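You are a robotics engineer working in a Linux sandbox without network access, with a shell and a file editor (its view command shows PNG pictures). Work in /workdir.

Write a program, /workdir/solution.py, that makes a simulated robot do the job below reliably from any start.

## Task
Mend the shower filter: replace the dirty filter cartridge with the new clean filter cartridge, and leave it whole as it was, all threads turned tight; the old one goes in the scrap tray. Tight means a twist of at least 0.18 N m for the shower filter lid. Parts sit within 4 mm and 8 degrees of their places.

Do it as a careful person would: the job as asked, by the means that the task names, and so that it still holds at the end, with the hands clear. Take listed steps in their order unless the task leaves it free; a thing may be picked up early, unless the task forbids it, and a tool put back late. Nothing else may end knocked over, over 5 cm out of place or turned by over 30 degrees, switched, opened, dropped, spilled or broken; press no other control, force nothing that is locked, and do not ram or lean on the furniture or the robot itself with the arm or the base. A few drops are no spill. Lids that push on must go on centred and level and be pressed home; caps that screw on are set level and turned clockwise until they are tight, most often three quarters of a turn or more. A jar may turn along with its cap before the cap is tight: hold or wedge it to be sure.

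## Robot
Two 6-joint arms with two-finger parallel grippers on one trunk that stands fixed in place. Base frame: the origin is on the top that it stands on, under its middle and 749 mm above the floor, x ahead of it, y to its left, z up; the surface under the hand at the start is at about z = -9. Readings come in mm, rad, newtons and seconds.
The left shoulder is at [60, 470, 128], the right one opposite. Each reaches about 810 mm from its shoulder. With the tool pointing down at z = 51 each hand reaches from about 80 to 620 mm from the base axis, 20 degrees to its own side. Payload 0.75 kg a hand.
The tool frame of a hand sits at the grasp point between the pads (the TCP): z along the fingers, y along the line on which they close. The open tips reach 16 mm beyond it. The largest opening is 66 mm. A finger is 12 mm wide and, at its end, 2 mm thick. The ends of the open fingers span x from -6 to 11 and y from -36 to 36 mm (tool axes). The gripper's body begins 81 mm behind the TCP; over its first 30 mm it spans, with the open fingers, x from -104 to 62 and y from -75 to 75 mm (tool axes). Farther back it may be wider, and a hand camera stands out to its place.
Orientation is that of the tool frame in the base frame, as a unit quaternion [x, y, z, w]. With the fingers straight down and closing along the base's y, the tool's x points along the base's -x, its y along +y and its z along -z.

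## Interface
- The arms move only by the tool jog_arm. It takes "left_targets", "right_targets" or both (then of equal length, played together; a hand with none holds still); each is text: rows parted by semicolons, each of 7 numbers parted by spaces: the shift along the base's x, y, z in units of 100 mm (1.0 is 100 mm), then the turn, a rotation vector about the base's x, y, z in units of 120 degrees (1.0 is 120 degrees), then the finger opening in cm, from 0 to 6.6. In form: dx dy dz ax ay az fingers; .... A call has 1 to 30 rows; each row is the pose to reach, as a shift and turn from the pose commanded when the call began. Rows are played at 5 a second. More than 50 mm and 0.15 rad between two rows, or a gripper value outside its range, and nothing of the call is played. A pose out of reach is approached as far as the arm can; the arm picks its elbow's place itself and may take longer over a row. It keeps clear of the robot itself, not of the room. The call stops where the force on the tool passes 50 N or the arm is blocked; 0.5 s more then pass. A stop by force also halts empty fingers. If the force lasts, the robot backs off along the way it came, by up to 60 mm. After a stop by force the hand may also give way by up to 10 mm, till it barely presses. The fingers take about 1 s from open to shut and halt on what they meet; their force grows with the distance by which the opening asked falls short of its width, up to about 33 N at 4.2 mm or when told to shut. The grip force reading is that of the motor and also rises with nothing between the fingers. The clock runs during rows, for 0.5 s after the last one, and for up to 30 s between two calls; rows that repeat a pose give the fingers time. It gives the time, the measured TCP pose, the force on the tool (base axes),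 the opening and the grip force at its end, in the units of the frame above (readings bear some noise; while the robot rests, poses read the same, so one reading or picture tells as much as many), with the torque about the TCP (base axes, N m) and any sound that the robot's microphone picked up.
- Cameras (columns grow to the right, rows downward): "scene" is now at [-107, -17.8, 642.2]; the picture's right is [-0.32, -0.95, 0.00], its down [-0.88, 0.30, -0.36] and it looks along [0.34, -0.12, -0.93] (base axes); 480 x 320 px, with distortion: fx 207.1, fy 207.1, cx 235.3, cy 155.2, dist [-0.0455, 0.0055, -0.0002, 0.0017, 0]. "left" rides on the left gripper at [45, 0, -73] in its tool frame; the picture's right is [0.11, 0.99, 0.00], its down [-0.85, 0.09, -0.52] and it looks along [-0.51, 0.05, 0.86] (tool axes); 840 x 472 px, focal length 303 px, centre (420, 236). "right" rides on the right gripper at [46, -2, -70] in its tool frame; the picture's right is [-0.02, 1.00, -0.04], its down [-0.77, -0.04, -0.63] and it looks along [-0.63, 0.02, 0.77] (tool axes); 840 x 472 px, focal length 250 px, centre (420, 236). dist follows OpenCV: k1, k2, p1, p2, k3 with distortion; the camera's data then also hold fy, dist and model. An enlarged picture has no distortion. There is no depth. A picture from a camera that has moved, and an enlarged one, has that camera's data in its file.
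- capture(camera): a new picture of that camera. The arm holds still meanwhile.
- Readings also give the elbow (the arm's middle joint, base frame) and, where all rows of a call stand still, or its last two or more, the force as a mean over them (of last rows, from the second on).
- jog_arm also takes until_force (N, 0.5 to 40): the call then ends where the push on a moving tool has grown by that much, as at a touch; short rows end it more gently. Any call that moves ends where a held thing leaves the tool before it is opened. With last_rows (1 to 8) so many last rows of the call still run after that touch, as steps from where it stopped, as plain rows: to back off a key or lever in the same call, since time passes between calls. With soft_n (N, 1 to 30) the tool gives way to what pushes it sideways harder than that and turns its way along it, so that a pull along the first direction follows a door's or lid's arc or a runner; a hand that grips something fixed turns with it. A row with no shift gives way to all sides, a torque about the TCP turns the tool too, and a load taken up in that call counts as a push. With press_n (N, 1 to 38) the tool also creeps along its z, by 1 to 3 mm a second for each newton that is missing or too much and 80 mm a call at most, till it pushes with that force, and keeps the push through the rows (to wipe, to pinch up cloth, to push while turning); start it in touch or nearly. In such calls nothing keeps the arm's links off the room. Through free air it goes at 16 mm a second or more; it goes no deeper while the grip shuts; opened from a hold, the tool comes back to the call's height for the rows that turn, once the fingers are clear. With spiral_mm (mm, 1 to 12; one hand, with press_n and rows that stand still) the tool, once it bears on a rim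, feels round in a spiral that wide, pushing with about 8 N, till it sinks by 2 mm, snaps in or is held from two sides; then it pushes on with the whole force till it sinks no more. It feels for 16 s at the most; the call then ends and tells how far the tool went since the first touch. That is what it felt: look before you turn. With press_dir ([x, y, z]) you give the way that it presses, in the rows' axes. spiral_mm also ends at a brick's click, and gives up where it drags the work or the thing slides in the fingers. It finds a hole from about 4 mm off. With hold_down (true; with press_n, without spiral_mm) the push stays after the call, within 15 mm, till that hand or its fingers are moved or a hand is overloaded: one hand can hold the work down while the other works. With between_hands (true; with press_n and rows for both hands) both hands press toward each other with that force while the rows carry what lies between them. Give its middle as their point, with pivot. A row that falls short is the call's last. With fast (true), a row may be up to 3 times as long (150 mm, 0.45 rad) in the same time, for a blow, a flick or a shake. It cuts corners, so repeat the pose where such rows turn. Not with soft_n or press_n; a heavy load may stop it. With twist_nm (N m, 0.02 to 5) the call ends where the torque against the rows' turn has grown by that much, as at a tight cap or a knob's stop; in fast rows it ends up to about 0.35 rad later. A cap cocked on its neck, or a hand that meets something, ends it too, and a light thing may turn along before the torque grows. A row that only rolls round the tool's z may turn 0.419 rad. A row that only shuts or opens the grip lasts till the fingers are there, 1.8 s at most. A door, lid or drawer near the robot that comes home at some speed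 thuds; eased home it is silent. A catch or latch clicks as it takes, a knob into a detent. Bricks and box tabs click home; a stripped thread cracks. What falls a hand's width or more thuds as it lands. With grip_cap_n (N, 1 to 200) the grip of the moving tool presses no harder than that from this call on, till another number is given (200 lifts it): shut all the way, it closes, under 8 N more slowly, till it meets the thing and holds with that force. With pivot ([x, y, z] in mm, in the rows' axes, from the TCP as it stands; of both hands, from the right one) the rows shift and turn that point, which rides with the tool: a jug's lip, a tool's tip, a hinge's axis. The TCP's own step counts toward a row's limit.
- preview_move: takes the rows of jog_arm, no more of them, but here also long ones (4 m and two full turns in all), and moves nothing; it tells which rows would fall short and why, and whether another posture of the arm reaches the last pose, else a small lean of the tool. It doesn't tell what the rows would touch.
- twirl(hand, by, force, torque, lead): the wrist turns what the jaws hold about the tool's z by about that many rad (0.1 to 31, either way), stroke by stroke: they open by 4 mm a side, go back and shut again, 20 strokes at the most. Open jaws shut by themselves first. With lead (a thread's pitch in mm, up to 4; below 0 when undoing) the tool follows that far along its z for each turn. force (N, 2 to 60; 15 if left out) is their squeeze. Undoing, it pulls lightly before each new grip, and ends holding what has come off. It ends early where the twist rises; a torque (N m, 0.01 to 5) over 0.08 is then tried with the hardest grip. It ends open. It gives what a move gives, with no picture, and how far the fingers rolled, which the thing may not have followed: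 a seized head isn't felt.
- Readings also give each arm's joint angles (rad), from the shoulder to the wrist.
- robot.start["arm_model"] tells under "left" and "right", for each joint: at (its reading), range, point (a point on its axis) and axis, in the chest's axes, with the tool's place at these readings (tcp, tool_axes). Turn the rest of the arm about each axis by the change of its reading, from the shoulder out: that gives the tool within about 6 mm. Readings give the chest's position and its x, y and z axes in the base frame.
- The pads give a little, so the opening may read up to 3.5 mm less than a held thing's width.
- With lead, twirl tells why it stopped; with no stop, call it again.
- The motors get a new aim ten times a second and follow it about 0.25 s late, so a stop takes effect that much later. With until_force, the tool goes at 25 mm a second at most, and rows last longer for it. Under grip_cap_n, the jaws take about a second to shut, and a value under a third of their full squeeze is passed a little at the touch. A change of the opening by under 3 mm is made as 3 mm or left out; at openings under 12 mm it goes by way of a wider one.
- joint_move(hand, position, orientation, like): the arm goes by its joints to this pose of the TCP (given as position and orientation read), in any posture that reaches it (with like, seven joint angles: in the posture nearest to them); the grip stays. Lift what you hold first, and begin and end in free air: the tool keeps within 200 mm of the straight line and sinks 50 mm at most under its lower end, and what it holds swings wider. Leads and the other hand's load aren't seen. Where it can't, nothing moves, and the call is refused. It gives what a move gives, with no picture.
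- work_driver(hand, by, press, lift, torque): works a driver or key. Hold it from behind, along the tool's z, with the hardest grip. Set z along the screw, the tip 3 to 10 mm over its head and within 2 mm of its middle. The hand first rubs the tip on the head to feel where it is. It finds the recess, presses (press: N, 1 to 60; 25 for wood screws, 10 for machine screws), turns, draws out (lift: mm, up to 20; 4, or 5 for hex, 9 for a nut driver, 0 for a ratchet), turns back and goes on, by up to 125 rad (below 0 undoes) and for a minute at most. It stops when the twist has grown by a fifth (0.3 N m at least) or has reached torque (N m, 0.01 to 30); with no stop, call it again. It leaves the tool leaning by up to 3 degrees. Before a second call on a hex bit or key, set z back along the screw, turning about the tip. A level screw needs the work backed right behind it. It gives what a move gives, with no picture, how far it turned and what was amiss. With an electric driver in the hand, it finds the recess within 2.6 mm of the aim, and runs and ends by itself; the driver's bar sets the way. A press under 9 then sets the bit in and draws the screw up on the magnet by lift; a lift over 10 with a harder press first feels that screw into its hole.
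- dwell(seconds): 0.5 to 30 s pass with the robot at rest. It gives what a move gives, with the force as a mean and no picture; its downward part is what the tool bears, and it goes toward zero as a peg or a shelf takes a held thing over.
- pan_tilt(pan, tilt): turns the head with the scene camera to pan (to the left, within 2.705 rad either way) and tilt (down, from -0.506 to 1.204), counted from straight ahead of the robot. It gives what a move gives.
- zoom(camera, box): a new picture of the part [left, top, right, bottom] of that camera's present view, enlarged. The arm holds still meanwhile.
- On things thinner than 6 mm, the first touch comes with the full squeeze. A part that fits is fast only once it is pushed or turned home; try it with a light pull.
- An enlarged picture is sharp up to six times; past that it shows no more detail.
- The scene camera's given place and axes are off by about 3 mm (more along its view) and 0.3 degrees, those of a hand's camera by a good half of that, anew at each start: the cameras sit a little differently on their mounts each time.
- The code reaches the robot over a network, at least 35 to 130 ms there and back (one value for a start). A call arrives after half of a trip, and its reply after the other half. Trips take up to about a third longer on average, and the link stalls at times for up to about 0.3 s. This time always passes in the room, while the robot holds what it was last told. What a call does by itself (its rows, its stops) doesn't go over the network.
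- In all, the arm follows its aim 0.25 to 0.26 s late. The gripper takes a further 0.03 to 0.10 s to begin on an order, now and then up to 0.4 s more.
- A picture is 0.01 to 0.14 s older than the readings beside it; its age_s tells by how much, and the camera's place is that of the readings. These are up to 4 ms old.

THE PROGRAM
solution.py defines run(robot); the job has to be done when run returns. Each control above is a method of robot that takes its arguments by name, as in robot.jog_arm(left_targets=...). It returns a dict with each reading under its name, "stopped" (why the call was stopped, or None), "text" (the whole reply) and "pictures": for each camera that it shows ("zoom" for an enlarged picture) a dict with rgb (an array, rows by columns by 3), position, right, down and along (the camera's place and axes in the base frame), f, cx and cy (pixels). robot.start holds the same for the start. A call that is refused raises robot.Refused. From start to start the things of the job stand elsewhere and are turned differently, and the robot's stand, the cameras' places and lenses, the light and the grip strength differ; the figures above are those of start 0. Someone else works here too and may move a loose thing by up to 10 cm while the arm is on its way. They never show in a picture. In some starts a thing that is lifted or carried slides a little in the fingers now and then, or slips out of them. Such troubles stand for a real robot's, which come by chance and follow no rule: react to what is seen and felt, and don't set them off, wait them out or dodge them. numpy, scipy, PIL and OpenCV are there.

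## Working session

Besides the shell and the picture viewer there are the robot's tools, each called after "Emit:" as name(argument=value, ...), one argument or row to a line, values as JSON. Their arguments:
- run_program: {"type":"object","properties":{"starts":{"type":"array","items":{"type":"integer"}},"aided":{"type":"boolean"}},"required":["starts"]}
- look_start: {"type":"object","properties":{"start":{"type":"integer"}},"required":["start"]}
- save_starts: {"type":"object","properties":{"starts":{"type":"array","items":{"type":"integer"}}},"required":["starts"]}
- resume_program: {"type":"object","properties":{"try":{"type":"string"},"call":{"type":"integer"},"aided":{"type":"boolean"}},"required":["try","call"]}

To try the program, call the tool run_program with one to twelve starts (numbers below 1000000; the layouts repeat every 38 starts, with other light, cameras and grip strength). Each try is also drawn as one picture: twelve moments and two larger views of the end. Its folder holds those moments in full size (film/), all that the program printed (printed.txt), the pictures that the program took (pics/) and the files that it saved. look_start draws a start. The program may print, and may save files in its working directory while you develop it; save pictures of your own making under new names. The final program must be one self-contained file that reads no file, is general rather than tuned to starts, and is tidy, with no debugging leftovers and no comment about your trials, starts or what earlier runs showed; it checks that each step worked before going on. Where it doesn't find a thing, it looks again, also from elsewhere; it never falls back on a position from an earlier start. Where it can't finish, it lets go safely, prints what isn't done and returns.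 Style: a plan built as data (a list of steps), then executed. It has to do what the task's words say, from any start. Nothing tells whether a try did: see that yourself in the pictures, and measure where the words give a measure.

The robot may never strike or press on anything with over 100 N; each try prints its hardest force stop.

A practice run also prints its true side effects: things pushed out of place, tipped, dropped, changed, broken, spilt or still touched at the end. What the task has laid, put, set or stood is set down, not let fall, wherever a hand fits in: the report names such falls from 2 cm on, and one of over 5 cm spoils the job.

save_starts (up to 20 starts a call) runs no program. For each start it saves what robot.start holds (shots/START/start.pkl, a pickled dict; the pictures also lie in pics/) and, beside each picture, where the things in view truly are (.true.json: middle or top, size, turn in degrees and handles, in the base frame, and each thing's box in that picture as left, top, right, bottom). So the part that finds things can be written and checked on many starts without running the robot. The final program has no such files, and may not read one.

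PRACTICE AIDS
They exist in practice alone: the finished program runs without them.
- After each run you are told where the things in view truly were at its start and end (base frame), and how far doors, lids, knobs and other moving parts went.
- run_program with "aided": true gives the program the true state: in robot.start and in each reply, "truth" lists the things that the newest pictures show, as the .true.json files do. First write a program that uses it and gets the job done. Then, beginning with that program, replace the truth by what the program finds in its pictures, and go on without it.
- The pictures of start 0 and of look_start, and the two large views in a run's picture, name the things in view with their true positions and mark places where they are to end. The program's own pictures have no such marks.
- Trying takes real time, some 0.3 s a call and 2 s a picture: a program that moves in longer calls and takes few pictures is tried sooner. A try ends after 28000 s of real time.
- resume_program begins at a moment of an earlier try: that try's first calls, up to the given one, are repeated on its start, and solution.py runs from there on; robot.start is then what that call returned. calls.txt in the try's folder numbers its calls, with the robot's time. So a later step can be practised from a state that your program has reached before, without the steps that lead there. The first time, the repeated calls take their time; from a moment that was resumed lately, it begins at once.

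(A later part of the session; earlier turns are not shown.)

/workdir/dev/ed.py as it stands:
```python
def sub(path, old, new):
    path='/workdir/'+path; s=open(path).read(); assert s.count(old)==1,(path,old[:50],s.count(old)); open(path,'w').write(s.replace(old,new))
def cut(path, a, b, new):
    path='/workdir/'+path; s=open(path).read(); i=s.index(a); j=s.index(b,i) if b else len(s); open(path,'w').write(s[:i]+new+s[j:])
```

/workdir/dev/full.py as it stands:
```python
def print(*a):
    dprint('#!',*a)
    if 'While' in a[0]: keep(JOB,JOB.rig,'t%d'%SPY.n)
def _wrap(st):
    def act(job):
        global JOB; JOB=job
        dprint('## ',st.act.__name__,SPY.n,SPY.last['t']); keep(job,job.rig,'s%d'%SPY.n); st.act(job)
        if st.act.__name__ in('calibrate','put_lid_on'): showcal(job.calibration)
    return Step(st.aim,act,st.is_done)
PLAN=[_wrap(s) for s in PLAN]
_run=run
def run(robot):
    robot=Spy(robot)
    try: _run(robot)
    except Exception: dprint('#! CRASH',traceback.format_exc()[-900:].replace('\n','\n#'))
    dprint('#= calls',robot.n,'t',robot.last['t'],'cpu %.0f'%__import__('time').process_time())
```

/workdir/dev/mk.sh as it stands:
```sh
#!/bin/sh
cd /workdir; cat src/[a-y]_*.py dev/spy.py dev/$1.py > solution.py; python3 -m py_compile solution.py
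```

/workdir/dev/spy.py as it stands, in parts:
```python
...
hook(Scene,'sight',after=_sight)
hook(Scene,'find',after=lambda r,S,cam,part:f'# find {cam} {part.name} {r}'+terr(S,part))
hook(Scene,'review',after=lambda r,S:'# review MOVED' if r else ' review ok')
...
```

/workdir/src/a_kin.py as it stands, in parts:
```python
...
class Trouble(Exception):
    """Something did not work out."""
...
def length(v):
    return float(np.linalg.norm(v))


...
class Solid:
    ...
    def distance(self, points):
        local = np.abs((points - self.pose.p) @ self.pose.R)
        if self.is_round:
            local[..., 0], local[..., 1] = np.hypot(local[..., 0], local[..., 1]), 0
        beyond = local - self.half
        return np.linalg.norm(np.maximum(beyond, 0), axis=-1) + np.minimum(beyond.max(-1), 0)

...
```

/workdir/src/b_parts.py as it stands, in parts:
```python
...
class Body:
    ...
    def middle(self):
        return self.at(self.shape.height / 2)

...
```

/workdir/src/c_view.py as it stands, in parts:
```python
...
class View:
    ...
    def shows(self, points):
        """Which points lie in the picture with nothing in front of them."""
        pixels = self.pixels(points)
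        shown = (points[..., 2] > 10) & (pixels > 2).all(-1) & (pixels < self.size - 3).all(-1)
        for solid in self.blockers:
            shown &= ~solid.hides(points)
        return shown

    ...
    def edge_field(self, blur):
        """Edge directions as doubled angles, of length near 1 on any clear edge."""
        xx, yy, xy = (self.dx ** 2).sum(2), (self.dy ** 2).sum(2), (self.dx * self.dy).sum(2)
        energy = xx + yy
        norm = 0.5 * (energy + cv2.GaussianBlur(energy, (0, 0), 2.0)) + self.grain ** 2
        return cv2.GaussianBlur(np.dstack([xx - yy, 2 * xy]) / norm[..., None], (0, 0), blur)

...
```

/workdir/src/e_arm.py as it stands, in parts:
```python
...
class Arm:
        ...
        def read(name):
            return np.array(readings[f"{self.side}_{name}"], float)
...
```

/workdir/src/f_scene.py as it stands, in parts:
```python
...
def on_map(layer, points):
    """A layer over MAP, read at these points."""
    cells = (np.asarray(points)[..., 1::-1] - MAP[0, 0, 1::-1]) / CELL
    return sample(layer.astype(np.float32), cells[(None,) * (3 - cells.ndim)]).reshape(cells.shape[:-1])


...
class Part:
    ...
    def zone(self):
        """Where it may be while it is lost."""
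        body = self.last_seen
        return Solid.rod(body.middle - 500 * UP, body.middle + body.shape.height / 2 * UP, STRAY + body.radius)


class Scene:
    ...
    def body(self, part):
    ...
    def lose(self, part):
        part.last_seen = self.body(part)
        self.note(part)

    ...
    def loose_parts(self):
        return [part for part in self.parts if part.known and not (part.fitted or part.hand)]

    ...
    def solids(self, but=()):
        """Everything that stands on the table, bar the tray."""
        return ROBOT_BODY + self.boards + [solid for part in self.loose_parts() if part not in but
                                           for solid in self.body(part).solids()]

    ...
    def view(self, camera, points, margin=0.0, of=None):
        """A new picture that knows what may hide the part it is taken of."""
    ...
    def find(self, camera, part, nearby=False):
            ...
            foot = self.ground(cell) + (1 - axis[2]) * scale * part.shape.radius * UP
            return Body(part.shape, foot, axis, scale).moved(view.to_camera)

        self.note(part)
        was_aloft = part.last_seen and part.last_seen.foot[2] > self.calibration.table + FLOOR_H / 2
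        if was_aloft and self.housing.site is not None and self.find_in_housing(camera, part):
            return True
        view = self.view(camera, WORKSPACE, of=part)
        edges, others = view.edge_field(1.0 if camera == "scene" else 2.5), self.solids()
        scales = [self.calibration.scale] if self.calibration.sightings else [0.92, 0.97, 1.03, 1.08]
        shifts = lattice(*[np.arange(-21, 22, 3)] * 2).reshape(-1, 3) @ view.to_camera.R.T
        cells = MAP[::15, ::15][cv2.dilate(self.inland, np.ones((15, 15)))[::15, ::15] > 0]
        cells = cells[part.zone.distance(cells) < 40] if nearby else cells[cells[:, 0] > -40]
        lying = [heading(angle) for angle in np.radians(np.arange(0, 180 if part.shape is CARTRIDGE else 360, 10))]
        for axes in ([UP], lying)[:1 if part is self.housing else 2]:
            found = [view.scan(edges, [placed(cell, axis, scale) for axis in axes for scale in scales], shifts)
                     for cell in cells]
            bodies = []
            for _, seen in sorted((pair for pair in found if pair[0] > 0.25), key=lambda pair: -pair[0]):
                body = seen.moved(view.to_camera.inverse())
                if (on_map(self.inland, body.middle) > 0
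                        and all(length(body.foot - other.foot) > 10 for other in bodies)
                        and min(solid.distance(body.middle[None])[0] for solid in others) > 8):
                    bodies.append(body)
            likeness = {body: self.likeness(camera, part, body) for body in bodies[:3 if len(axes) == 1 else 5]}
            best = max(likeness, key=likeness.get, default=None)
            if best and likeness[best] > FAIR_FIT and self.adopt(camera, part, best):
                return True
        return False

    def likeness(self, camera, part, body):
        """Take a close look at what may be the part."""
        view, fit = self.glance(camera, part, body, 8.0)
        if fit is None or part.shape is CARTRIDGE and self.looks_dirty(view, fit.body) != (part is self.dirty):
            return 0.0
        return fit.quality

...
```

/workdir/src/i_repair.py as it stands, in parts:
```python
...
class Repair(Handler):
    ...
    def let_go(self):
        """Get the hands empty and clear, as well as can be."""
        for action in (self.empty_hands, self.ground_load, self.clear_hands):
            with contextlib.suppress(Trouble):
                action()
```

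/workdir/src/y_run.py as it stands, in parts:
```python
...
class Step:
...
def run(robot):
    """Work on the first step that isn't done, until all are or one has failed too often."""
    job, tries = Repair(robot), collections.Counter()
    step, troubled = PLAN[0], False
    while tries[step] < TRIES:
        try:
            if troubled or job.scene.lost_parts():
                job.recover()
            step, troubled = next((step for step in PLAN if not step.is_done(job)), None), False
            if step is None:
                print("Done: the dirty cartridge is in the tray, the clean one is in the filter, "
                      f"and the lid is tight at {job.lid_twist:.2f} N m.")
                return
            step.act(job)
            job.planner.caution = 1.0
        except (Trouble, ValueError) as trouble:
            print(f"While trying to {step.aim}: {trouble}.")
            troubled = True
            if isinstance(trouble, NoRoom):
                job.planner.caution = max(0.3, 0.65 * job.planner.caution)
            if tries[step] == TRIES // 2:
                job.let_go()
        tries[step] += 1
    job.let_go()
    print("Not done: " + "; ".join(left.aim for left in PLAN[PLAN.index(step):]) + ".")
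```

```bash
cd /workdir && python3 - <<'EOF'
exec(open('dev/ed.py').read())
F='src/f_scene.py'; I='src/i_repair.py'; Y='src/y_run.py'
sub(F,'''        cells = cells[part.zone.distance(cells) < 40] if nearby else cells[cells[:, 0] > -40]
''','''        if nearby:
            cells = cells[part.zone.distance(cells) < 20]
''')
sub(F,'''                if (on_map(self.inland, body.middle) > 0
                        and all(length(body.foot - other.foot) > 10 for other in bodies)
                        and min(solid.distance(body.middle[None])[0] for solid in others) > 8):
''','''                if (self.is_vacant(body.middle) and view.shows(np.array([seen.middle, seen.top])).any()
                        and all(length(body.foot - other.foot) > 10 for other in bodies)):
''')
sub(F,'''        edges, others = view.edge_field(1.0 if camera == "scene" else 2.5), self.solids()
''','''        edges = view.edge_field(1.0 if camera == "scene" else 2.5)
''')
sub(F,'''    def likeness(self''','''    def is_vacant(self, point):
        """Whether the point is over the table before the robot, with nothing known to be there."""
        return (point[0] > -40 and on_map(self.inland, point) > 0
                and min(solid.distance(point[None])[0] for solid in self.solids()) > 8)

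    def likeness(self''')
s=open(I).read().rstrip('\n')+'''

    def start_afresh(self):
        """Let go, and have all loose parts looked for anew."""
        self.let_go()
        for part in self.scene.loose_parts():
            self.scene.lose(part)


'''
open(I,'w').write(s)
sub(Y,'''                job.let_go()
''','''                job.start_afresh()
''')
open('dev/afresh.py','w').write('''N=collections.Counter()
def _fk(st):
    def act(job):
        n=st.act.__name__; N[n]+=1
        if n in('fit_clean_cartridge','put_lid_on') and N[n]<=5: raise Trouble('fake')
        st.act(job)
    act.__name__=st.act.__name__
    return Step(st.aim,act,st.is_done)
PLAN=[_fk(s) for s in PLAN]
'''+open('dev/full.py').read())
EOF
sed -n '/def find(/,/def likeness/p' src/f_scene.py; dev/mk.sh afresh
```

```text
    def find(self, camera, part, nearby=False):
        """Search the table, or only near where it was, for a part, standing or lying; tells whether it was found."""
        def placed(cell, axis, scale):
            foot = self.ground(cell) + (1 - axis[2]) * scale * part.shape.radius * UP
            return Body(part.shape, foot, axis, scale).moved(view.to_camera)

        self.note(part)
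        was_aloft = part.last_seen and part.last_seen.foot[2] > self.calibration.table + FLOOR_H / 2
        if was_aloft and self.housing.site is not None and self.find_in_housing(camera, part):
            return True
        view = self.view(camera, WORKSPACE, of=part)
        edges = view.edge_field(1.0 if camera == "scene" else 2.5)
        scales = [self.calibration.scale] if self.calibration.sightings else [0.92, 0.97, 1.03, 1.08]
        shifts = lattice(*[np.arange(-21, 22, 3)] * 2).reshape(-1, 3) @ view.to_camera.R.T
        cells = MAP[::15, ::15][cv2.dilate(self.inland, np.ones((15, 15)))[::15, ::15] > 0]
        if nearby:
            cells = cells[part.zone.distance(cells) < 20]
        lying = [heading(angle) for angle in np.radians(np.arange(0, 180 if part.shape is CARTRIDGE else 360, 10))]
        for axes in ([UP], lying)[:1 if part is self.housing else 2]:
            found = [view.scan(edges, [placed(cell, axis, scale) for axis in axes for scale in scales], shifts)
                     for cell in cells]
            bodies = []
            for _, seen in sorted((pair for pair in found if pair[0] > 0.25), key=lambda pair: -pair[0]):
                body = seen.moved(view.to_camera.inverse())
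                if (self.is_vacant(body.middle) and view.shows(np.array([seen.middle, seen.top])).any()
                        and all(length(body.foot - other.foot) > 10 for other in bodies)):
                    bodies.append(body)
            likeness = {body: self.likeness(camera, part, body) for body in bodies[:3 if len(axes) == 1 else 5]}
            best = max(likeness, key=likeness.get, default=None)
            if best and likeness[best] > FAIR_FIT and self.adopt(camera, part, best):
                return True
        return False

    def is_vacant(self, point):
        """Whether the point is over the table before the robot, with nothing known to be there."""
        return (point[0] > -40 and on_map(self.inland, point) > 0
                and min(solid.distance(point[None])[0] for solid in self.solids()) > 8)

    def likeness(self, camera, part, body):
```

Emit:
run_program(
  starts=[1037,1016,1011,1029],
  aided=true,
)

```text
start 1037: the program ran to its end; ended at 241 s after 199 calls; force stops 0; side effects: none; picture: runs/057_start1037/film.png
truly, at the start (base frame, mm): shower filter housing middle [162.0, 78.0, 36.0], turned 176.0 degrees; clean filter cartridge middle [181.0, -47.0, 44.0], turned -13.0 degrees; shower filter lid middle [162.0, 78.0, 100.0], turned -27.0 degrees; scrap tray top [212.0, -170.0, 0.0], turned 106.0 degrees; scrap tray middle [212.0, -170.0, 11.0], turned 106.0 degrees
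truly, at the end (base frame, mm): shower filter housing middle [161.0, 81.0, 36.0], turned 176.0 degrees; clean filter cartridge middle [181.0, -47.0, 44.0], turned -13.0 degrees; shower filter lid middle [99.0, 148.0, 31.0], turned 16.0 degrees; dirty filter cartridge middle [219.0, -174.0, 48.0], turned 140.0 degrees; scrap tray top [212.0, -170.0, 0.0], turned 106.0 degrees; scrap tray middle [212.0, -170.0, 11.0], turned 106.0 degrees

start 1016: the program ran to its end; ended at 315 s after 271 calls; force stops 0; side effects: none; picture: runs/057_start1016/film.png
truly, at the start (base frame, mm): shower filter housing middle [42.0, 98.0, 34.0], turned 127.0 degrees; clean filter cartridge middle [124.0, 0.0, 43.0], turned 148.0 degrees; shower filter lid middle [42.0, 98.0, 95.0], turned -53.0 degrees; scrap tray top [49.0, -159.0, 1.0], turned 88.0 degrees
truly, at the end (base frame, mm): shower filter housing middle [93.0, 55.0, 34.0], turned 126.0 degrees; clean filter cartridge middle [124.0, 0.0, 43.0], turned 148.0 degrees; shower filter lid middle [202.0, 23.0, 31.0], turned -33.0 degrees; dirty filter cartridge middle [48.0, -156.0, 47.0], turned 125.0 degrees

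start 1011: the program ran to its end; ended at 261 s after 221 calls; force stops 0; side effects: none; picture: runs/057_start1011/film.png
truly, at the start (base frame, mm): shower filter housing middle [287.0, 54.0, 31.0], turned 51.0 degrees; clean filter cartridge middle [189.0, 47.0, 40.0], turned -105.0 degrees; shower filter lid middle [287.0, 54.0, 96.0], turned -180.0 degrees; dirty filter cartridge middle [287.0, 54.0, 54.0], turned 51.0 degrees; scrap tray top [144.0, -163.0, -6.0], turned 78.0 degrees; scrap tray middle [144.0, -163.0, 5.0], turned 78.0 degrees
truly, at the end (base frame, mm): shower filter housing middle [286.0, 56.0, 31.0], turned 53.0 degrees; clean filter cartridge middle [189.0, 47.0, 40.0], turned -105.0 degrees; shower filter lid middle [278.0, 148.0, 27.0], turned -175.0 degrees; dirty filter cartridge middle [144.0, -160.0, 44.0], turned 19.0 degrees; scrap tray top [144.0, -163.0, -6.0], turned 78.0 degrees; scrap tray middle [144.0, -163.0, 5.0], turned 78.0 degrees

start 1029: the program ran to its end; ended at 235 s after 194 calls; force stops 0; side effects: none; picture: runs/057_start1029/film.png
truly, at the start (base frame, mm): shower filter housing middle [257.0, -142.0, 35.0], turned -94.0 degrees; clean filter cartridge middle [167.0, -198.0, 44.0], turned -93.0 degrees; shower filter lid middle [257.0, -142.0, 96.0], turned -94.0 degrees; dirty filter cartridge middle [257.0, -142.0, 57.0], turned -94.0 degrees; scrap tray top [101.0, 179.0, 1.0], turned -88.0 degrees; leaflet middle [524.0, -117.0, 130.0], turned -82.0 degrees
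truly, at the end (base frame, mm): shower filter housing middle [256.0, -146.0, 35.0], turned -94.0 degrees; clean filter cartridge middle [167.0, -198.0, 44.0], turned -93.0 degrees; shower filter lid middle [295.0, -230.0, 31.0], turned -55.0 degrees; dirty filter cartridge middle [106.0, 187.0, 48.0], turned -47.0 degrees; scrap tray top [101.0, 179.0, 1.0], turned -88.0 degrees; scrap tray middle [101.0, 179.0, 12.0], turned -88.0 degrees; leaflet middle [524.0, -117.0, 130.0], turned -82.0 degrees
```

```bash
cd /workdir && tail -22 runs/057_start1037/out.txt | cut -c1-200
```

```text
  195 zoom camera=scene
  196 zoom camera=scene
  197 zoom camera=scene
  198 zoom camera=scene
  199 zoom camera=scene
 sight scene filter True q0.84 pl0.0~1.5 su[1.2] err [-2.1  2.2 -0.1]
#! CRASH Traceback (most recent call last):
#  File "solution.py", line 2328, in run
#    try: _run(robot)
#         ~~~~^^^^^^^
#  File "solution.py", line 2172, in run
#    job.recover()
#    ~~~~~~~~~~~^^
#  File "solution.py", line 2104, in recover
#    self.scene.find("scene", part, nearby=True)
#    ~~~~~~~~~~~~~~~^^^^^^^^^^^^^^^^^^^^^^^^^^^^
#  File "solution.py", line 2257, in g
#    if after: dprint(after(r,*a,**k))
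#                     ~~~~~^^^^^^^^^^
#TypeError: <lambda>() got an unexpected keyword argument 'nearby'
#
#= calls 199 t 235.3 cpu 58
```

```bash
cd /workdir && sed -i "s/after=lambda r,S,cam,part:f'# find/after=lambda r,S,cam,part,**k:f'# find/" dev/spy.py && dev/mk.sh afresh
```

```text
(no output)
```

Emit:
run_program(
  starts=[1037,1016,1011,1029],
  aided=true,
)

```text
start 1037: the program ran to its end; ended at 429 s after 387 calls; force stops 0; side effects: none; picture: runs/058_start1037/film.png
truly, at the start (base frame, mm): shower filter housing middle [162.0, 78.0, 36.0], turned 176.0 degrees; clean filter cartridge middle [181.0, -47.0, 44.0], turned -13.0 degrees; shower filter lid middle [162.0, 78.0, 100.0], turned -27.0 degrees; scrap tray top [212.0, -170.0, 0.0], turned 106.0 degrees; scrap tray middle [212.0, -170.0, 11.0], turned 106.0 degrees
truly, at the end (base frame, mm): shower filter housing middle [164.0, 82.0, 36.0], turned 176.0 degrees; clean filter cartridge middle [164.0, 82.0, 58.0], turned -9.0 degrees; shower filter lid middle [164.0, 82.0, 99.0], turned -39.0 degrees; dirty filter cartridge middle [216.0, -175.0, 48.0], turned 140.0 degrees; scrap tray top [212.0, -170.0, 0.0], turned 106.0 degrees; scrap tray middle [212.0, -170.0, 11.0], turned 106.0 degrees

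start 1016: the program ran to its end; ended at 513 s after 469 calls; force stops 0; side effects: none; picture: runs/058_start1016/film.png
truly, at the start (base frame, mm): shower filter housing middle [42.0, 98.0, 34.0], turned 127.0 degrees; clean filter cartridge middle [124.0, 0.0, 43.0], turned 148.0 degrees; shower filter lid middle [42.0, 98.0, 95.0], turned -53.0 degrees; scrap tray top [49.0, -159.0, 1.0], turned 88.0 degrees
truly, at the end (base frame, mm): shower filter housing middle [42.0, 98.0, 34.0], turned 127.0 degrees; clean filter cartridge middle [42.0, 98.0, 56.0], turned 149.0 degrees; shower filter lid middle [42.0, 98.0, 94.0], turned 14.0 degrees; dirty filter cartridge middle [55.0, -163.0, 47.0], turned 166.0 degrees; scrap tray top [49.0, -161.0, 1.0], turned 88.0 degrees

start 1011: the program ran to its end; ended at 452 s after 411 calls; force stops 0; side effects: none; picture: runs/058_start1011/film.png
truly, at the start (base frame, mm): shower filter housing middle [287.0, 54.0, 31.0], turned 51.0 degrees; clean filter cartridge middle [189.0, 47.0, 40.0], turned -105.0 degrees; shower filter lid middle [287.0, 54.0, 96.0], turned -180.0 degrees; dirty filter cartridge middle [287.0, 54.0, 54.0], turned 51.0 degrees; scrap tray top [144.0, -163.0, -6.0], turned 78.0 degrees; scrap tray middle [144.0, -163.0, 5.0], turned 78.0 degrees
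truly, at the end (base frame, mm): shower filter housing middle [287.0, 59.0, 31.0], turned 52.0 degrees; clean filter cartridge middle [288.0, 59.0, 54.0], turned -89.0 degrees; shower filter lid middle [287.0, 59.0, 96.0], turned -123.0 degrees; dirty filter cartridge middle [145.0, -159.0, 44.0], turned 17.0 degrees; scrap tray top [144.0, -163.0, -6.0], turned 78.0 degrees; scrap tray middle [144.0, -163.0, 5.0], turned 78.0 degrees

start 1029: the program ran to its end; ended at 406 s after 373 calls; force stops 0; side effects: none; picture: runs/058_start1029/film.png
truly, at the start (base frame, mm): shower filter housing middle [257.0, -142.0, 35.0], turned -94.0 degrees; clean filter cartridge middle [167.0, -198.0, 44.0], turned -93.0 degrees; shower filter lid middle [257.0, -142.0, 96.0], turned -94.0 degrees; dirty filter cartridge middle [257.0, -142.0, 57.0], turned -94.0 degrees; scrap tray top [101.0, 179.0, 1.0], turned -88.0 degrees; leaflet middle [524.0, -117.0, 130.0], turned -82.0 degrees
truly, at the end (base frame, mm): shower filter housing middle [254.0, -148.0, 35.0], turned -94.0 degrees; clean filter cartridge middle [253.0, -149.0, 57.0], turned -101.0 degrees; shower filter lid middle [254.0, -148.0, 96.0], turned -94.0 degrees; dirty filter cartridge middle [106.0, 186.0, 48.0], turned -48.0 degrees; scrap tray top [101.0, 179.0, 1.0], turned -88.0 degrees; scrap tray middle [101.0, 179.0, 12.0], turned -88.0 degrees; leaflet middle [524.0, -117.0, 130.0], turned -82.0 degrees
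```

```bash
cd /workdir && python3 dev/rep.py 058 | uniq -f1 | cut -c1-200; grep -h "# find" runs/058_start1037/out.txt runs/058_start1011/out.txt; dev/mk.sh full
```

```text
058_start1011 r5.4 STUCK pl-1.3 dirR15 
   !205 fake. 
   !213 fake. cleL0 
   !264 fake. 
   !270 fake. lidL0 T0.61 pl-1.3 DONE 411 t 451.1 cpu 87
058_start1016 filL0 r5.4 STUCK pl-0.9 dirL30 
   !235 fake. 
   !242 fake. cleL0 
   !294 fake. 
   !302 fake. lidL0 T0.38 pl-0.9 filL0 DONE 469 t 512.0 cpu 104
058_start1029 l5.4 pl-0.9 dirR30 
   !183 fake. 
   !190 fake. cleR0 
   !241 fake. 
   !247 fake. lidR0 T0.39 pl-1.5 DONE 373 t 404.8 cpu 84
058_start1037 r5.4 pl-1.3 dirR15 
   !190 fake. 
   !198 fake. cleL0 
   !251 fake. 
   !257 fake. lidL0 T0.42 pl0.3 DONE 387 t 428.4 cpu 82
# find scene filter True err [ 0.1  1.9 -0.9]
# find scene clean cartridge True err [-0.5  0.6 -0.8]
# find scene filter True err [-1.2  3.2 -2.1]
# find scene clean cartridge True err [-1.8  1.2 -0.2]
# find scene dirty cartridge True err [-0.1  0.9 -0.5]
# find scene lid True err [-4.1  3.1  1. ]
# find scene filter True err [-2.   2.8 -1.2]
# find scene dirty cartridge True err [-1.2  1.  -0.6]
# find scene lid True err [-4.9  3.   0.7]
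# find scene filter True err [-5.2  1.6  3.8]
# find scene clean cartridge True err [-3.7  2.   3. ]
# find scene filter True err [-1.9  2.4 -2. ]
# find scene clean cartridge True err [-1.4  1.9 -1.7]
# find scene dirty cartridge True err [-1.6  2.4 -1.2]
# find scene lid True err [-4.9  2.2 -0.2]
# find scene filter True err [-3.6  2.5 -1. ]
# find scene dirty cartridge True err [-2.2  2.9 -1.4]
# find scene lid True err [-5.1  2.5 -0.1]
```

Emit:
run_program(
  starts=[2000,2001,2002,2003,2004,2005,2006,2007,2008,2009,2010,2011],
  aided=true,
)

```text
start 2000: the program ran to its end; ended at 602 s after 465 calls; force stops 0; side effects: none; picture: runs/059_start2000/film.png
truly, at the start (base frame, mm): shower filter housing middle [80.0, 67.0, 31.0], turned 85.0 degrees; clean filter cartridge middle [312.0, 125.0, 39.0], turned 10.0 degrees; shower filter lid middle [80.0, 67.0, 92.0], turned 85.0 degrees; scrap tray top [150.0, -122.0, -4.0], turned -6.0 degrees; scrap tray middle [150.0, -122.0, 6.0], turned -6.0 degrees
truly, at the end (base frame, mm): shower filter housing middle [81.0, 65.0, 31.0], turned 83.0 degrees; clean filter cartridge middle [81.0, 65.0, 53.0], turned -42.0 degrees; shower filter lid middle [81.0, 65.0, 92.0], turned 78.0 degrees; dirty filter cartridge middle [151.0, -118.0, 43.0], turned 73.0 degrees; scrap tray top [150.0, -121.0, -4.0], turned -6.0 degrees; scrap tray middle [150.0, -121.0, 6.0], turned -6.0 degrees

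start 2001: the program ran to its end; ended at 474 s after 372 calls; force stops 0; side effects: none; picture: runs/059_start2001/film.png
truly, at the start (base frame, mm): shower filter housing middle [117.0, -181.0, 39.0], turned -170.0 degrees; clean filter cartridge middle [152.0, -98.0, 47.0], turned 3.0 degrees; shower filter lid middle [117.0, -181.0, 102.0], turned -69.0 degrees; dirty filter cartridge middle [117.0, -181.0, 61.0], turned -170.0 degrees; scrap tray top [142.0, 149.0, 3.0], turned -83.0 degrees; leaflet middle [426.0, -101.0, 142.0], turned -78.0 degrees
truly, at the end (base frame, mm): shower filter housing middle [118.0, -185.0, 39.0], turned -169.0 degrees; clean filter cartridge middle [117.0, -185.0, 61.0], turned 13.0 degrees; shower filter lid middle [118.0, -185.0, 101.0], turned -141.0 degrees; dirty filter cartridge middle [141.0, 150.0, 51.0], turned -75.0 degrees; scrap tray top [142.0, 149.0, 3.0], turned -83.0 degrees; leaflet middle [426.0, -101.0, 142.0], turned -78.0 degrees; scrap tray middle [142.0, 149.0, 14.0], turned -83.0 degrees

start 2002: the program ran to its end; ended at 496 s after 401 calls; force stops 0; side effects: none; picture: runs/059_start2002/film.png
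truly, at the start (base frame, mm): shower filter housing middle [215.0, -162.0, 33.0], turned -170.0 degrees; clean filter cartridge middle [165.0, 37.0, 41.0], turned -2.0 degrees; shower filter lid middle [215.0, -162.0, 95.0], turned -170.0 degrees; dirty filter cartridge middle [215.0, -162.0, 55.0], turned -170.0 degrees; scrap tray top [82.0, 272.0, -2.0], turned -79.0 degrees; leaflet middle [458.0, 58.0, 135.0], turned -89.0 degrees; scrap tray middle [82.0, 272.0, 9.0], turned -79.0 degrees
truly, at the end (base frame, mm): shower filter housing middle [218.0, -164.0, 33.0], turned -169.0 degrees; clean filter cartridge middle [219.0, -164.0, 55.0], turned -18.0 degrees; shower filter lid middle [218.0, -164.0, 95.0], turned -141.0 degrees; dirty filter cartridge middle [69.0, 276.0, 45.0], turned 83.0 degrees; scrap tray top [82.0, 272.0, -2.0], turned -79.0 degrees; scrap tray middle [82.0, 272.0, 9.0], turned -79.0 degrees; leaflet middle [458.0, 58.0, 135.0], turned -89.0 degrees

start 2003: the program ran to its end; ended at 639 s after 519 calls; force stops 0; side effects: none; picture: runs/059_start2003/film.png
truly, at the start (base frame, mm): shower filter housing middle [84.0, 72.0, 31.0], turned -41.0 degrees; clean filter cartridge middle [109.0, -40.0, 39.0], turned -82.0 degrees; shower filter lid middle [84.0, 72.0, 89.0], turned -41.0 degrees; scrap tray top [41.0, 251.0, -1.0], turned -75.0 degrees
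truly, at the end (base frame, mm): shower filter housing middle [84.0, 71.0, 31.0], turned -40.0 degrees; clean filter cartridge middle [85.0, 72.0, 52.0], turned -158.0 degrees; shower filter lid middle [84.0, 71.0, 89.0], turned -180.0 degrees; dirty filter cartridge middle [32.0, 237.0, 43.0], turned -174.0 degrees; scrap tray middle [41.0, 251.0, 11.0], turned -75.0 degrees; leaflet middle [342.0, 26.0, 120.0], turned -91.0 degrees

start 2004: the program ran to its end; ended at 605 s after 517 calls; force stops 0; side effects: none; picture: runs/059_start2004/film.png
truly, at the start (base frame, mm): shower filter housing middle [42.0, 98.0, 34.0], turned 127.0 degrees; clean filter cartridge middle [124.0, 0.0, 43.0], turned 148.0 degrees; shower filter lid middle [42.0, 98.0, 95.0], turned -53.0 degrees; scrap tray top [49.0, -159.0, 1.0], turned 88.0 degrees
truly, at the end (base frame, mm): shower filter housing middle [41.0, 95.0, 34.0], turned 128.0 degrees; clean filter cartridge middle [41.0, 95.0, 56.0], turned -130.0 degrees; shower filter lid middle [41.0, 95.0, 94.0], turned -83.0 degrees; dirty filter cartridge middle [48.0, -163.0, 47.0], turned 133.0 degrees; scrap tray top [49.0, -159.0, 1.0], turned 88.0 degrees

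start 2005: the program ran to its end; ended at 473 s after 371 calls; force stops 0; side effects: none; picture: runs/059_start2005/film.png
truly, at the start (base frame, mm): shower filter housing middle [113.0, 106.0, 31.0], turned 120.0 degrees; clean filter cartridge middle [134.0, 230.0, 40.0], turned -53.0 degrees; shower filter lid middle [113.0, 106.0, 98.0], turned 114.0 degrees; scrap tray top [93.0, -166.0, -5.0], turned 78.0 degrees
truly, at the end (base frame, mm): shower filter housing middle [120.0, 110.0, 31.0], turned 115.0 degrees; clean filter cartridge middle [120.0, 110.0, 54.0], turned 34.0 degrees; shower filter lid middle [120.0, 110.0, 96.0], turned -59.0 degrees; dirty filter cartridge middle [94.0, -167.0, 44.0], turned 56.0 degrees; scrap tray top [93.0, -166.0, -5.0], turned 78.0 degrees; scrap tray middle [93.0, -166.0, 6.0], turned 78.0 degrees

start 2006: the program ran to its end; ended at 444 s after 356 calls; force stops 0; side effects: none; picture: runs/059_start2006/film.png
truly, at the start (base frame, mm): shower filter housing middle [168.0, 85.0, 34.0], turned 92.0 degrees; clean filter cartridge middle [89.0, 123.0, 43.0], turned 8.0 degrees; shower filter lid middle [168.0, 85.0, 100.0], turned 92.0 degrees; dirty filter cartridge middle [168.0, 85.0, 58.0], turned 92.0 degrees; scrap tray top [107.0, -151.0, -3.0], turned 107.0 degrees
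truly, at the end (base frame, mm): shower filter housing middle [168.0, 92.0, 34.0], turned 91.0 degrees; clean filter cartridge middle [168.0, 91.0, 58.0], turned 20.0 degrees; shower filter lid middle [168.0, 92.0, 100.0], turned -61.0 degrees; dirty filter cartridge middle [114.0, -137.0, 47.0], turned 80.0 degrees; scrap tray top [107.0, -152.0, -3.0], turned 107.0 degrees; scrap tray middle [107.0, -152.0, 7.0], turned 107.0 degrees

start 2007: the program ran to its end; ended at 442 s after 361 calls; force stops 0; side effects: none; picture: runs/059_start2007/film.png
truly, at the start (base frame, mm): shower filter housing middle [111.0, 95.0, 36.0], turned 94.0 degrees; clean filter cartridge middle [28.0, 173.0, 45.0], turned -82.0 degrees; shower filter lid middle [111.0, 95.0, 103.0], turned -28.0 degrees; scrap tray top [128.0, -118.0, 0.0], turned 93.0 degrees
truly, at the end (base frame, mm): shower filter housing middle [113.0, 102.0, 36.0], turned 98.0 degrees; clean filter cartridge middle [113.0, 102.0, 60.0], turned -56.0 degrees; shower filter lid middle [113.0, 102.0, 102.0], turned 126.0 degrees; dirty filter cartridge middle [125.0, -122.0, 49.0], turned 95.0 degrees

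start 2008: the program ran to its end; ended at 508 s after 393 calls; force stops 0; side effects: none; picture: runs/059_start2008/film.png
truly, at the start (base frame, mm): shower filter housing middle [194.0, -55.0, 30.0], turned -30.0 degrees; clean filter cartridge middle [99.0, -64.0, 38.0], turned 34.0 degrees; shower filter lid middle [194.0, -55.0, 91.0], turned 146.0 degrees; dirty filter cartridge middle [194.0, -55.0, 52.0], turned -30.0 degrees; scrap tray top [51.0, 183.0, -4.0], turned 110.0 degrees; leaflet middle [439.0, 107.0, 115.0], turned -92.0 degrees; scrap tray middle [51.0, 183.0, 6.0], turned 110.0 degrees
truly, at the end (base frame, mm): shower filter housing middle [194.0, -61.0, 30.0], turned -35.0 degrees; clean filter cartridge middle [194.0, -60.0, 52.0], turned 0.0 degrees; shower filter lid middle [194.0, -61.0, 91.0], turned -148.0 degrees; dirty filter cartridge middle [57.0, 187.0, 42.0], turned -47.0 degrees; scrap tray top [51.0, 182.0, -4.0], turned 110.0 degrees; leaflet middle [439.0, 107.0, 115.0], turned -92.0 degrees

start 2009: the program ran to its end; ended at 459 s after 357 calls; force stops 0; side effects: none; picture: runs/059_start2009/film.png
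truly, at the start (base frame, mm): shower filter housing middle [143.0, 54.0, 34.0], turned 53.0 degrees; clean filter cartridge middle [100.0, 198.0, 43.0], turned -178.0 degrees; shower filter lid middle [143.0, 54.0, 102.0], turned -160.0 degrees; scrap tray top [47.0, -173.0, -4.0], turned 89.0 degrees; scrap tray middle [47.0, -173.0, 8.0], turned 89.0 degrees
truly, at the end (base frame, mm): shower filter housing middle [146.0, 58.0, 34.0], turned 53.0 degrees; clean filter cartridge middle [146.0, 57.0, 59.0], turned -175.0 degrees; shower filter lid middle [146.0, 58.0, 102.0], turned 96.0 degrees; dirty filter cartridge middle [44.0, -170.0, 48.0], turned 66.0 degrees

start 2010: the program ran to its end; ended at 504 s after 392 calls; force stops 0; side effects: none; picture: runs/059_start2010/film.png
truly, at the start (base frame, mm): shower filter housing middle [64.0, 187.0, 38.0], turned 126.0 degrees; clean filter cartridge middle [203.0, 55.0, 46.0], turned 79.0 degrees; shower filter lid middle [64.0, 187.0, 101.0], turned -73.0 degrees; scrap tray top [0.0, -178.0, 2.0], turned 90.0 degrees
truly, at the end (base frame, mm): shower filter housing middle [67.0, 192.0, 38.0], turned 123.0 degrees; clean filter cartridge middle [67.0, 192.0, 60.0], turned 102.0 degrees; shower filter lid middle [67.0, 192.0, 100.0], turned -57.0 degrees; dirty filter cartridge middle [-11.0, -183.0, 50.0], turned 157.0 degrees; scrap tray top [0.0, -178.0, 2.0], turned 90.0 degrees

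start 2011: the program ran to its end; ended at 616 s after 530 calls; force stops 0; side effects: none; picture: runs/059_start2011/film.png
truly, at the start (base frame, mm): shower filter housing middle [101.0, -2.0, 36.0], turned 46.0 degrees; clean filter cartridge middle [248.0, 82.0, 45.0], turned -85.0 degrees; shower filter lid middle [101.0, -2.0, 99.0], turned 98.0 degrees; scrap tray top [77.0, -259.0, 1.0], turned 80.0 degrees; scrap tray middle [77.0, -259.0, 11.0], turned 80.0 degrees
truly, at the end (base frame, mm): shower filter housing middle [102.0, 4.0, 36.0], turned 46.0 degrees; clean filter cartridge middle [102.0, 4.0, 59.0], turned -45.0 degrees; shower filter lid middle [102.0, 4.0, 99.0], turned 73.0 degrees; dirty filter cartridge middle [78.0, -269.0, 49.0], turned -113.0 degrees; scrap tray top [77.0, -259.0, 1.0], turned 80.0 degrees; scrap tray middle [77.0, -259.0, 11.0], turned 80.0 degrees
```

```bash
cd /workdir && python3 dev/rep.py 059 | uniq -f1 | cut -c1-200 | head -80; cat src/*.py > solution.py; python3 dev/lint.py; wc -l solution.py
```

```text
059_start2000 filL0 l4.2 STUCK pl-0.9 dirR0 cleL0 l3.9 lidR0 T0.42 pl-1.1 filL0 DONE 465 t 600.5 cpu 114
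059_start2001 cleR0 l5.4 pl-0.7 dirR30 cleR0 
   #! REFUSED 250 [ 1.2  0.   0.   1.8 -0.7 -0.5  0.5] lidR0 T0.45 pl-1.8 DONE 372 t 473.4 cpu 95
059_start2002 l5.4 STUCK STUCK STUCK pl-0.9 dirL45 cleR0 lidR0 T0.33 pl-0.4 DONE 401 t 494.7 cpu 88
059_start2003 filL0 l3.9 STUCK STUCK STUCK STUCK pl-0.5 dirL15 cleR0 lidR0 T0.28 W0.86 pl-1.0 filL0 DONE 519 t 638.4 cpu 110
059_start2004 filL0 l4.2 STUCK 
   !197 there is no way to put the lid down as it is held. dirR0 cleL0 l2.1 lidR0 T0.57 pl-0.9 filL0 DONE 517 t 604.1 cpu 104
059_start2005 r5.4 pl-0.9 dirR15 cleL15 lidL0 T0.32 pl-1.3 DONE 371 t 471.7 cpu 88
059_start2006 r5.4 STUCK pl-1.2 dirL15 cleL0 lidL0 T0.36 pl-2.4 DONE 356 t 442.6 cpu 89
059_start2007 r5.4 pl-0.3 dirL15 cleL0 lidL0 T0.27 W0.54 pl-0.5 DONE 361 t 441.2 cpu 80
059_start2008 l5.4 STUCK pl-0.8 dirL0 cleR0 lidR0 T0.52 pl-1.1 DONE 393 t 507.3 cpu 93
059_start2009 r5.4 pl-0.6 dirR0 cleL0 lidL0 T0.51 pl-1.0 DONE 357 t 457.7 cpu 81
059_start2010 cleL0 r5.4 STUCK pl-0.6 dirL45 cleL0 lidL0 T0.71 pl-0.7 DONE 392 t 502.6 cpu 92
059_start2011 r1.8 STUCK STUCK STUCK pl-0.3 dirR30 cleL0 lidL0 T0.39 pl-0.9 DONE 530 t 615.6 cpu 82
2190 lines
2189 solution.py
```

```bash
cd /workdir && ls; ls -d */059* 2>/dev/null | head -20; cat dev/seg.sh; wc -l src/*
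```

```text
__pycache__
dev
final_052.py
old
pics
runs
shots
solution.py
src
src_bak_050
start0
runs/059_start2000
runs/059_start2001
runs/059_start2002
runs/059_start2003
runs/059_start2004
runs/059_start2005
runs/059_start2006
runs/059_start2007
runs/059_start2008
runs/059_start2009
runs/059_start2010
runs/059_start2011
#!/bin/sh
# seg.sh run from to
awk -v a=$2 -v b=$3 '/^  [0-9]+ /{n=$1} n>=a && n<=b' /workdir/runs/$1/out.txt | grep -v 'zoom camera=[a-z]*$' | cut -c1-${4:-190}
   260 src/a_kin.py
   121 src/b_parts.py
   161 src/c_view.py
   115 src/d_calib.py
   214 src/e_arm.py
   354 src/f_scene.py
   326 src/g_plan.py
   202 src/h_job.py
   377 src/i_repair.py
    59 src/y_run.py
  2189 total
```

```bash
cd /workdir && cat src/h_job.py
```

```text
# ----------------------------------------------------------------- handling

TILTS = (0, 15, 30, 45)                     # of the fingers against a standing part, in degrees
LYING_TILTS = (-50, -60, -40, -70, 60, 70)


class Handler:
    """Moves the arms about, and parts from place to place."""

    def __init__(self, robot):
        self.rig = Rig(robot)
        self.arms, self.calibration = self.rig.arms, self.rig.calibration
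        self.scene = Scene(self.rig)
        self.planner = Planner(self.scene)
        self.at_work = []       # the arms whose fingers are round a part

    # -- moving

    def travel(self, arm, goal, margin=18.0, watchful=False):
        """Go to a pose by a clear way, and by another one if the robot refuses that."""
        planner = self.planner
        for _ in range(5):
            path = planner.route(arm, goal, margin) or planner.route(arm, goal, margin * planner.caution / 2)
            if path is None:
                break
            with contextlib.suppress(Refusal):
                for joints in path:
                    if watchful and arm.pose_at(joints).gap(goal)[0] < STRAY:
                        self.look_round(goal)
                    arm.glide(joints)
                return
        raise NoRoom(f"the {arm.side} arm has no clear way")

    def close_in(self, arm, goal):
        """Go to a pose near the work, watching on the way whether anything there is moved."""
        self.travel(arm, goal, watchful=True)
        self.look_round(goal)

    @staticmethod
    def rest_pose(arm):
        azimuth = 0.3 * INWARD[arm.side]
        return Pose(SHOULDER[arm.side] + 250 * heading(azimuth) + 190 * UP, tool_axes(azimuth, 90))

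    def park(self, arm):
        self.withdraw(arm)
        if arm.pose.gap(self.rest_pose(arm))[0] > 40:
            self.travel(arm, self.rest_pose(arm))

    def release(self, arm):
        if arm.opening == 0:
            arm.fingers(float(np.clip(arm.width + 20, opening_for(LID), WIDE_OPEN)))

    def withdraw(self, arm, distance=STAND_OFF):
        """Ease off, open the fingers and draw them back."""
        if arm in self.at_work:
            arm.bear()
            self.release(arm)
            self.at_work.remove(arm)
            arm.line(arm.pose.backed(distance), step=8.0)

    # -- looking

    def look_from_all_round(self, sees, what):
        """Call sees(camera) from one viewpoint after another until it succeeds."""
        if sees("scene"):
            return
        for arm, swing in itertools.product(self.arms.values(), (0.5, 1.0)):
            azimuth = swing * INWARD[arm.side]
            lookout = Pose(SHOULDER[arm.side] + 330 * heading(azimuth) + 130 * UP, tool_axes(azimuth, 75))
            if self.planner.route(arm, lookout):
                self.travel(arm, lookout)
                seen = sees(arm.side)
                self.park(arm)
                if seen or sees("scene"):
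                    return
        raise Trouble(f"the {what} is not to be seen")

    def find_lost_parts(self):
        for part in self.scene.lost_parts():
            self.look_from_all_round(functools.partial(self.scene.find, part=part), part.name)

    def look_round(self, pose):
        """Make sure that nothing near or under this pose has been moved."""
        below = pose.p - np.outer(np.arange(0, 250, 25), UP)
        if any(solid.distance(below).min() < 90 for solid in self.scene.review()):
            raise Trouble("something has been moved")

    def look_past_load(self, arm, part):
        """Look at a part under the hand, from the side if it is hidden from above."""
        if not self.scene.sight(arm.side, part):
            over = arm.pose
            upright = over.turned(turn_onto(over.R[:, 2], -UP), over.p)
            asides = (pose.shifted(pose.R @ (0, sideways, -125) * [1, 1, 0])
                      for pose in (over, upright) for sideways in (-55, 55, 0))
            self.travel(arm, next((pose for pose in asides if self.planner.route(arm, pose)), over))
            self.scene.expect(arm.side, part)
            self.travel(arm, over)

    # -- taking and leaving

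    def shut_on(self, arm, width, what):
        arm.fingers(0.0)
        if not -5.5 < arm.width - width * self.calibration.scale < 2.5:
            raise Trouble(f"the fingers did not shut on the {what}")

    def reach_for(self, arm, part, tilt, azimuth):
        """Bring the open fingers round a part's top, looking again on the way."""
        def grip():
            body = self.scene.body(part)
            return stance(grip_on(body, tilt), body, azimuth)

        arm.fingers(opening_for(part.shape))
        self.close_in(arm, grip().backed(STAND_OFF))
        self.scene.expect(arm.side, part)
        arm.settle(grip().backed(STAND_OFF - 15), 1.5, height_within=3.0)
        self.scene.expect(arm.side, part)
        self.at_work.append(arm)
        arm.settle(grip())

    def lift(self, part):
        """Raise a held part clear of what it stands in."""
        arm = part.hand
        arm.line(arm.pose.shifted(self.planner.headroom(self.scene.body(part)) * UP), step=6.0)
        self.scene.check_grip(part)

    def pick(self, part, transfer):
        arm, other = transfer.arm, self.arms[OTHER[transfer.arm.side]]
        if other not in self.at_work:
            self.park(other)
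        self.reach_for(arm, part, transfer.tilt, transfer.azimuth)
        if arm.solve(arm.pose.shifted((self.planner.headroom(self.scene.body(part)) + 5) * UP)) is None:
            raise Trouble(f"the {part.name} is too far off to be lifted from this side")
        self.shut_on(arm, grip_width(part.shape), part.name)
        body = self.scene.body(part).moved(arm.pose.inverse())
        centred = replace(body, foot=body.foot * [1, 0, 1], axis=unit(body.axis * [1, 0, 1]))
        self.scene.note(part, body=centred, hand=arm)
        self.lift(part)

    @staticmethod
    def poised(part, foot, azimuth):
        """The tool's pose at which a held part stands upright on this point."""
        return stance(part.body, replace(part.body, foot=foot, axis=UP), azimuth)

    def carry(self, part, arrivals):
        """Carry a held part to just over the first (place, azimuth) that there is a way to, and give that pair."""
        for place, azimuth in itertools.islice(arrivals, 4):
            rise = self.planner.headroom(replace(part.body, foot=place, axis=UP))
            with contextlib.suppress(NoRoom):
                self.close_in(part.hand, self.poised(part, place + rise * UP, azimuth))
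                self.scene.check_grip(part)
                return place, azimuth
        raise NoRoom(f"there is no way to put the {part.name} down as it is held")

    def lower(self, part, level):
        """Lower a held part as if to a little under this level. Gives how far over the level it comes to rest."""
        part.hand.bear((level - 6 - self.scene.body(part).foot[2]) * UP)
        return self.scene.body(part).foot[2] - level

    def set_down(self, part, places):
        """Stand a held part on one of these places, on the table or in the tray."""
        arm, scene = part.hand, self.scene
        place, azimuth = self.carry(part, self.planner.arrivals(part, places))
        arm.settle(self.poised(part, place + 8 * UP, azimuth), 1.5, part.body.foot, 3.0)
        if self.lower(part, place[2]) < -3:
            self.lower(part, place[2] - 5)
        scene.check_grip(part)
        body = scene.body(part)
        if body.foot[2] > place[2] + 12 or degrees_between(body.axis, UP) > 8:
            raise Trouble(f"the {part.name} does not stand on its place")
        scene.note_standing(part, body.foot)
        self.withdraw(arm)
        scene.expect(arm.side, part)

    def set_aside(self, part):
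        """Stand a held part on the nearest free spot, out of the other arm's way."""
        other = self.arms[OTHER[part.hand.side]]
        self.set_down(part, self.planner.spots(part, self.scene.body(part).foot, other.sweep(other.pose, STAND_OFF)))

    def shift(self, part, places, tilts):
        """Stand a part on the first of the places that an arm can bring it to."""
        transfer = self.planner.transfer(part, places, tilts if self.scene.body(part).axis[2] > 0.5 else LYING_TILTS)
        if transfer is None:
            raise NoRoom(f"no arm can move the {part.name}")
        self.pick(part, transfer)
        self.set_down(part, places)

    def make_ready(self, part, places, tilts, sides=SIDES, keep_free=()):
        """Stand the part up and bring it within reach, if need be. Gives the transfer to one of the places."""
        def transfer(start):
            return self.planner.transfer(part, places, tilts, start, sides, keep_free) if start.axis[2] > 0.5 else None

        body = self.scene.body(part)
        if transfer(body) is None:
            spots = (spot for spot in self.planner.spots(part, (body.foot + places[0]) / 2, keep_free)[:200:2]
                     if transfer(replace(body, foot=spot, axis=UP)))
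            self.shift(part, list(itertools.islice(spots, 25)), TILTS)
        found = transfer(self.scene.body(part))
        if found is None:
            raise NoRoom(f"the {part.name} is out of reach")
        return found
```

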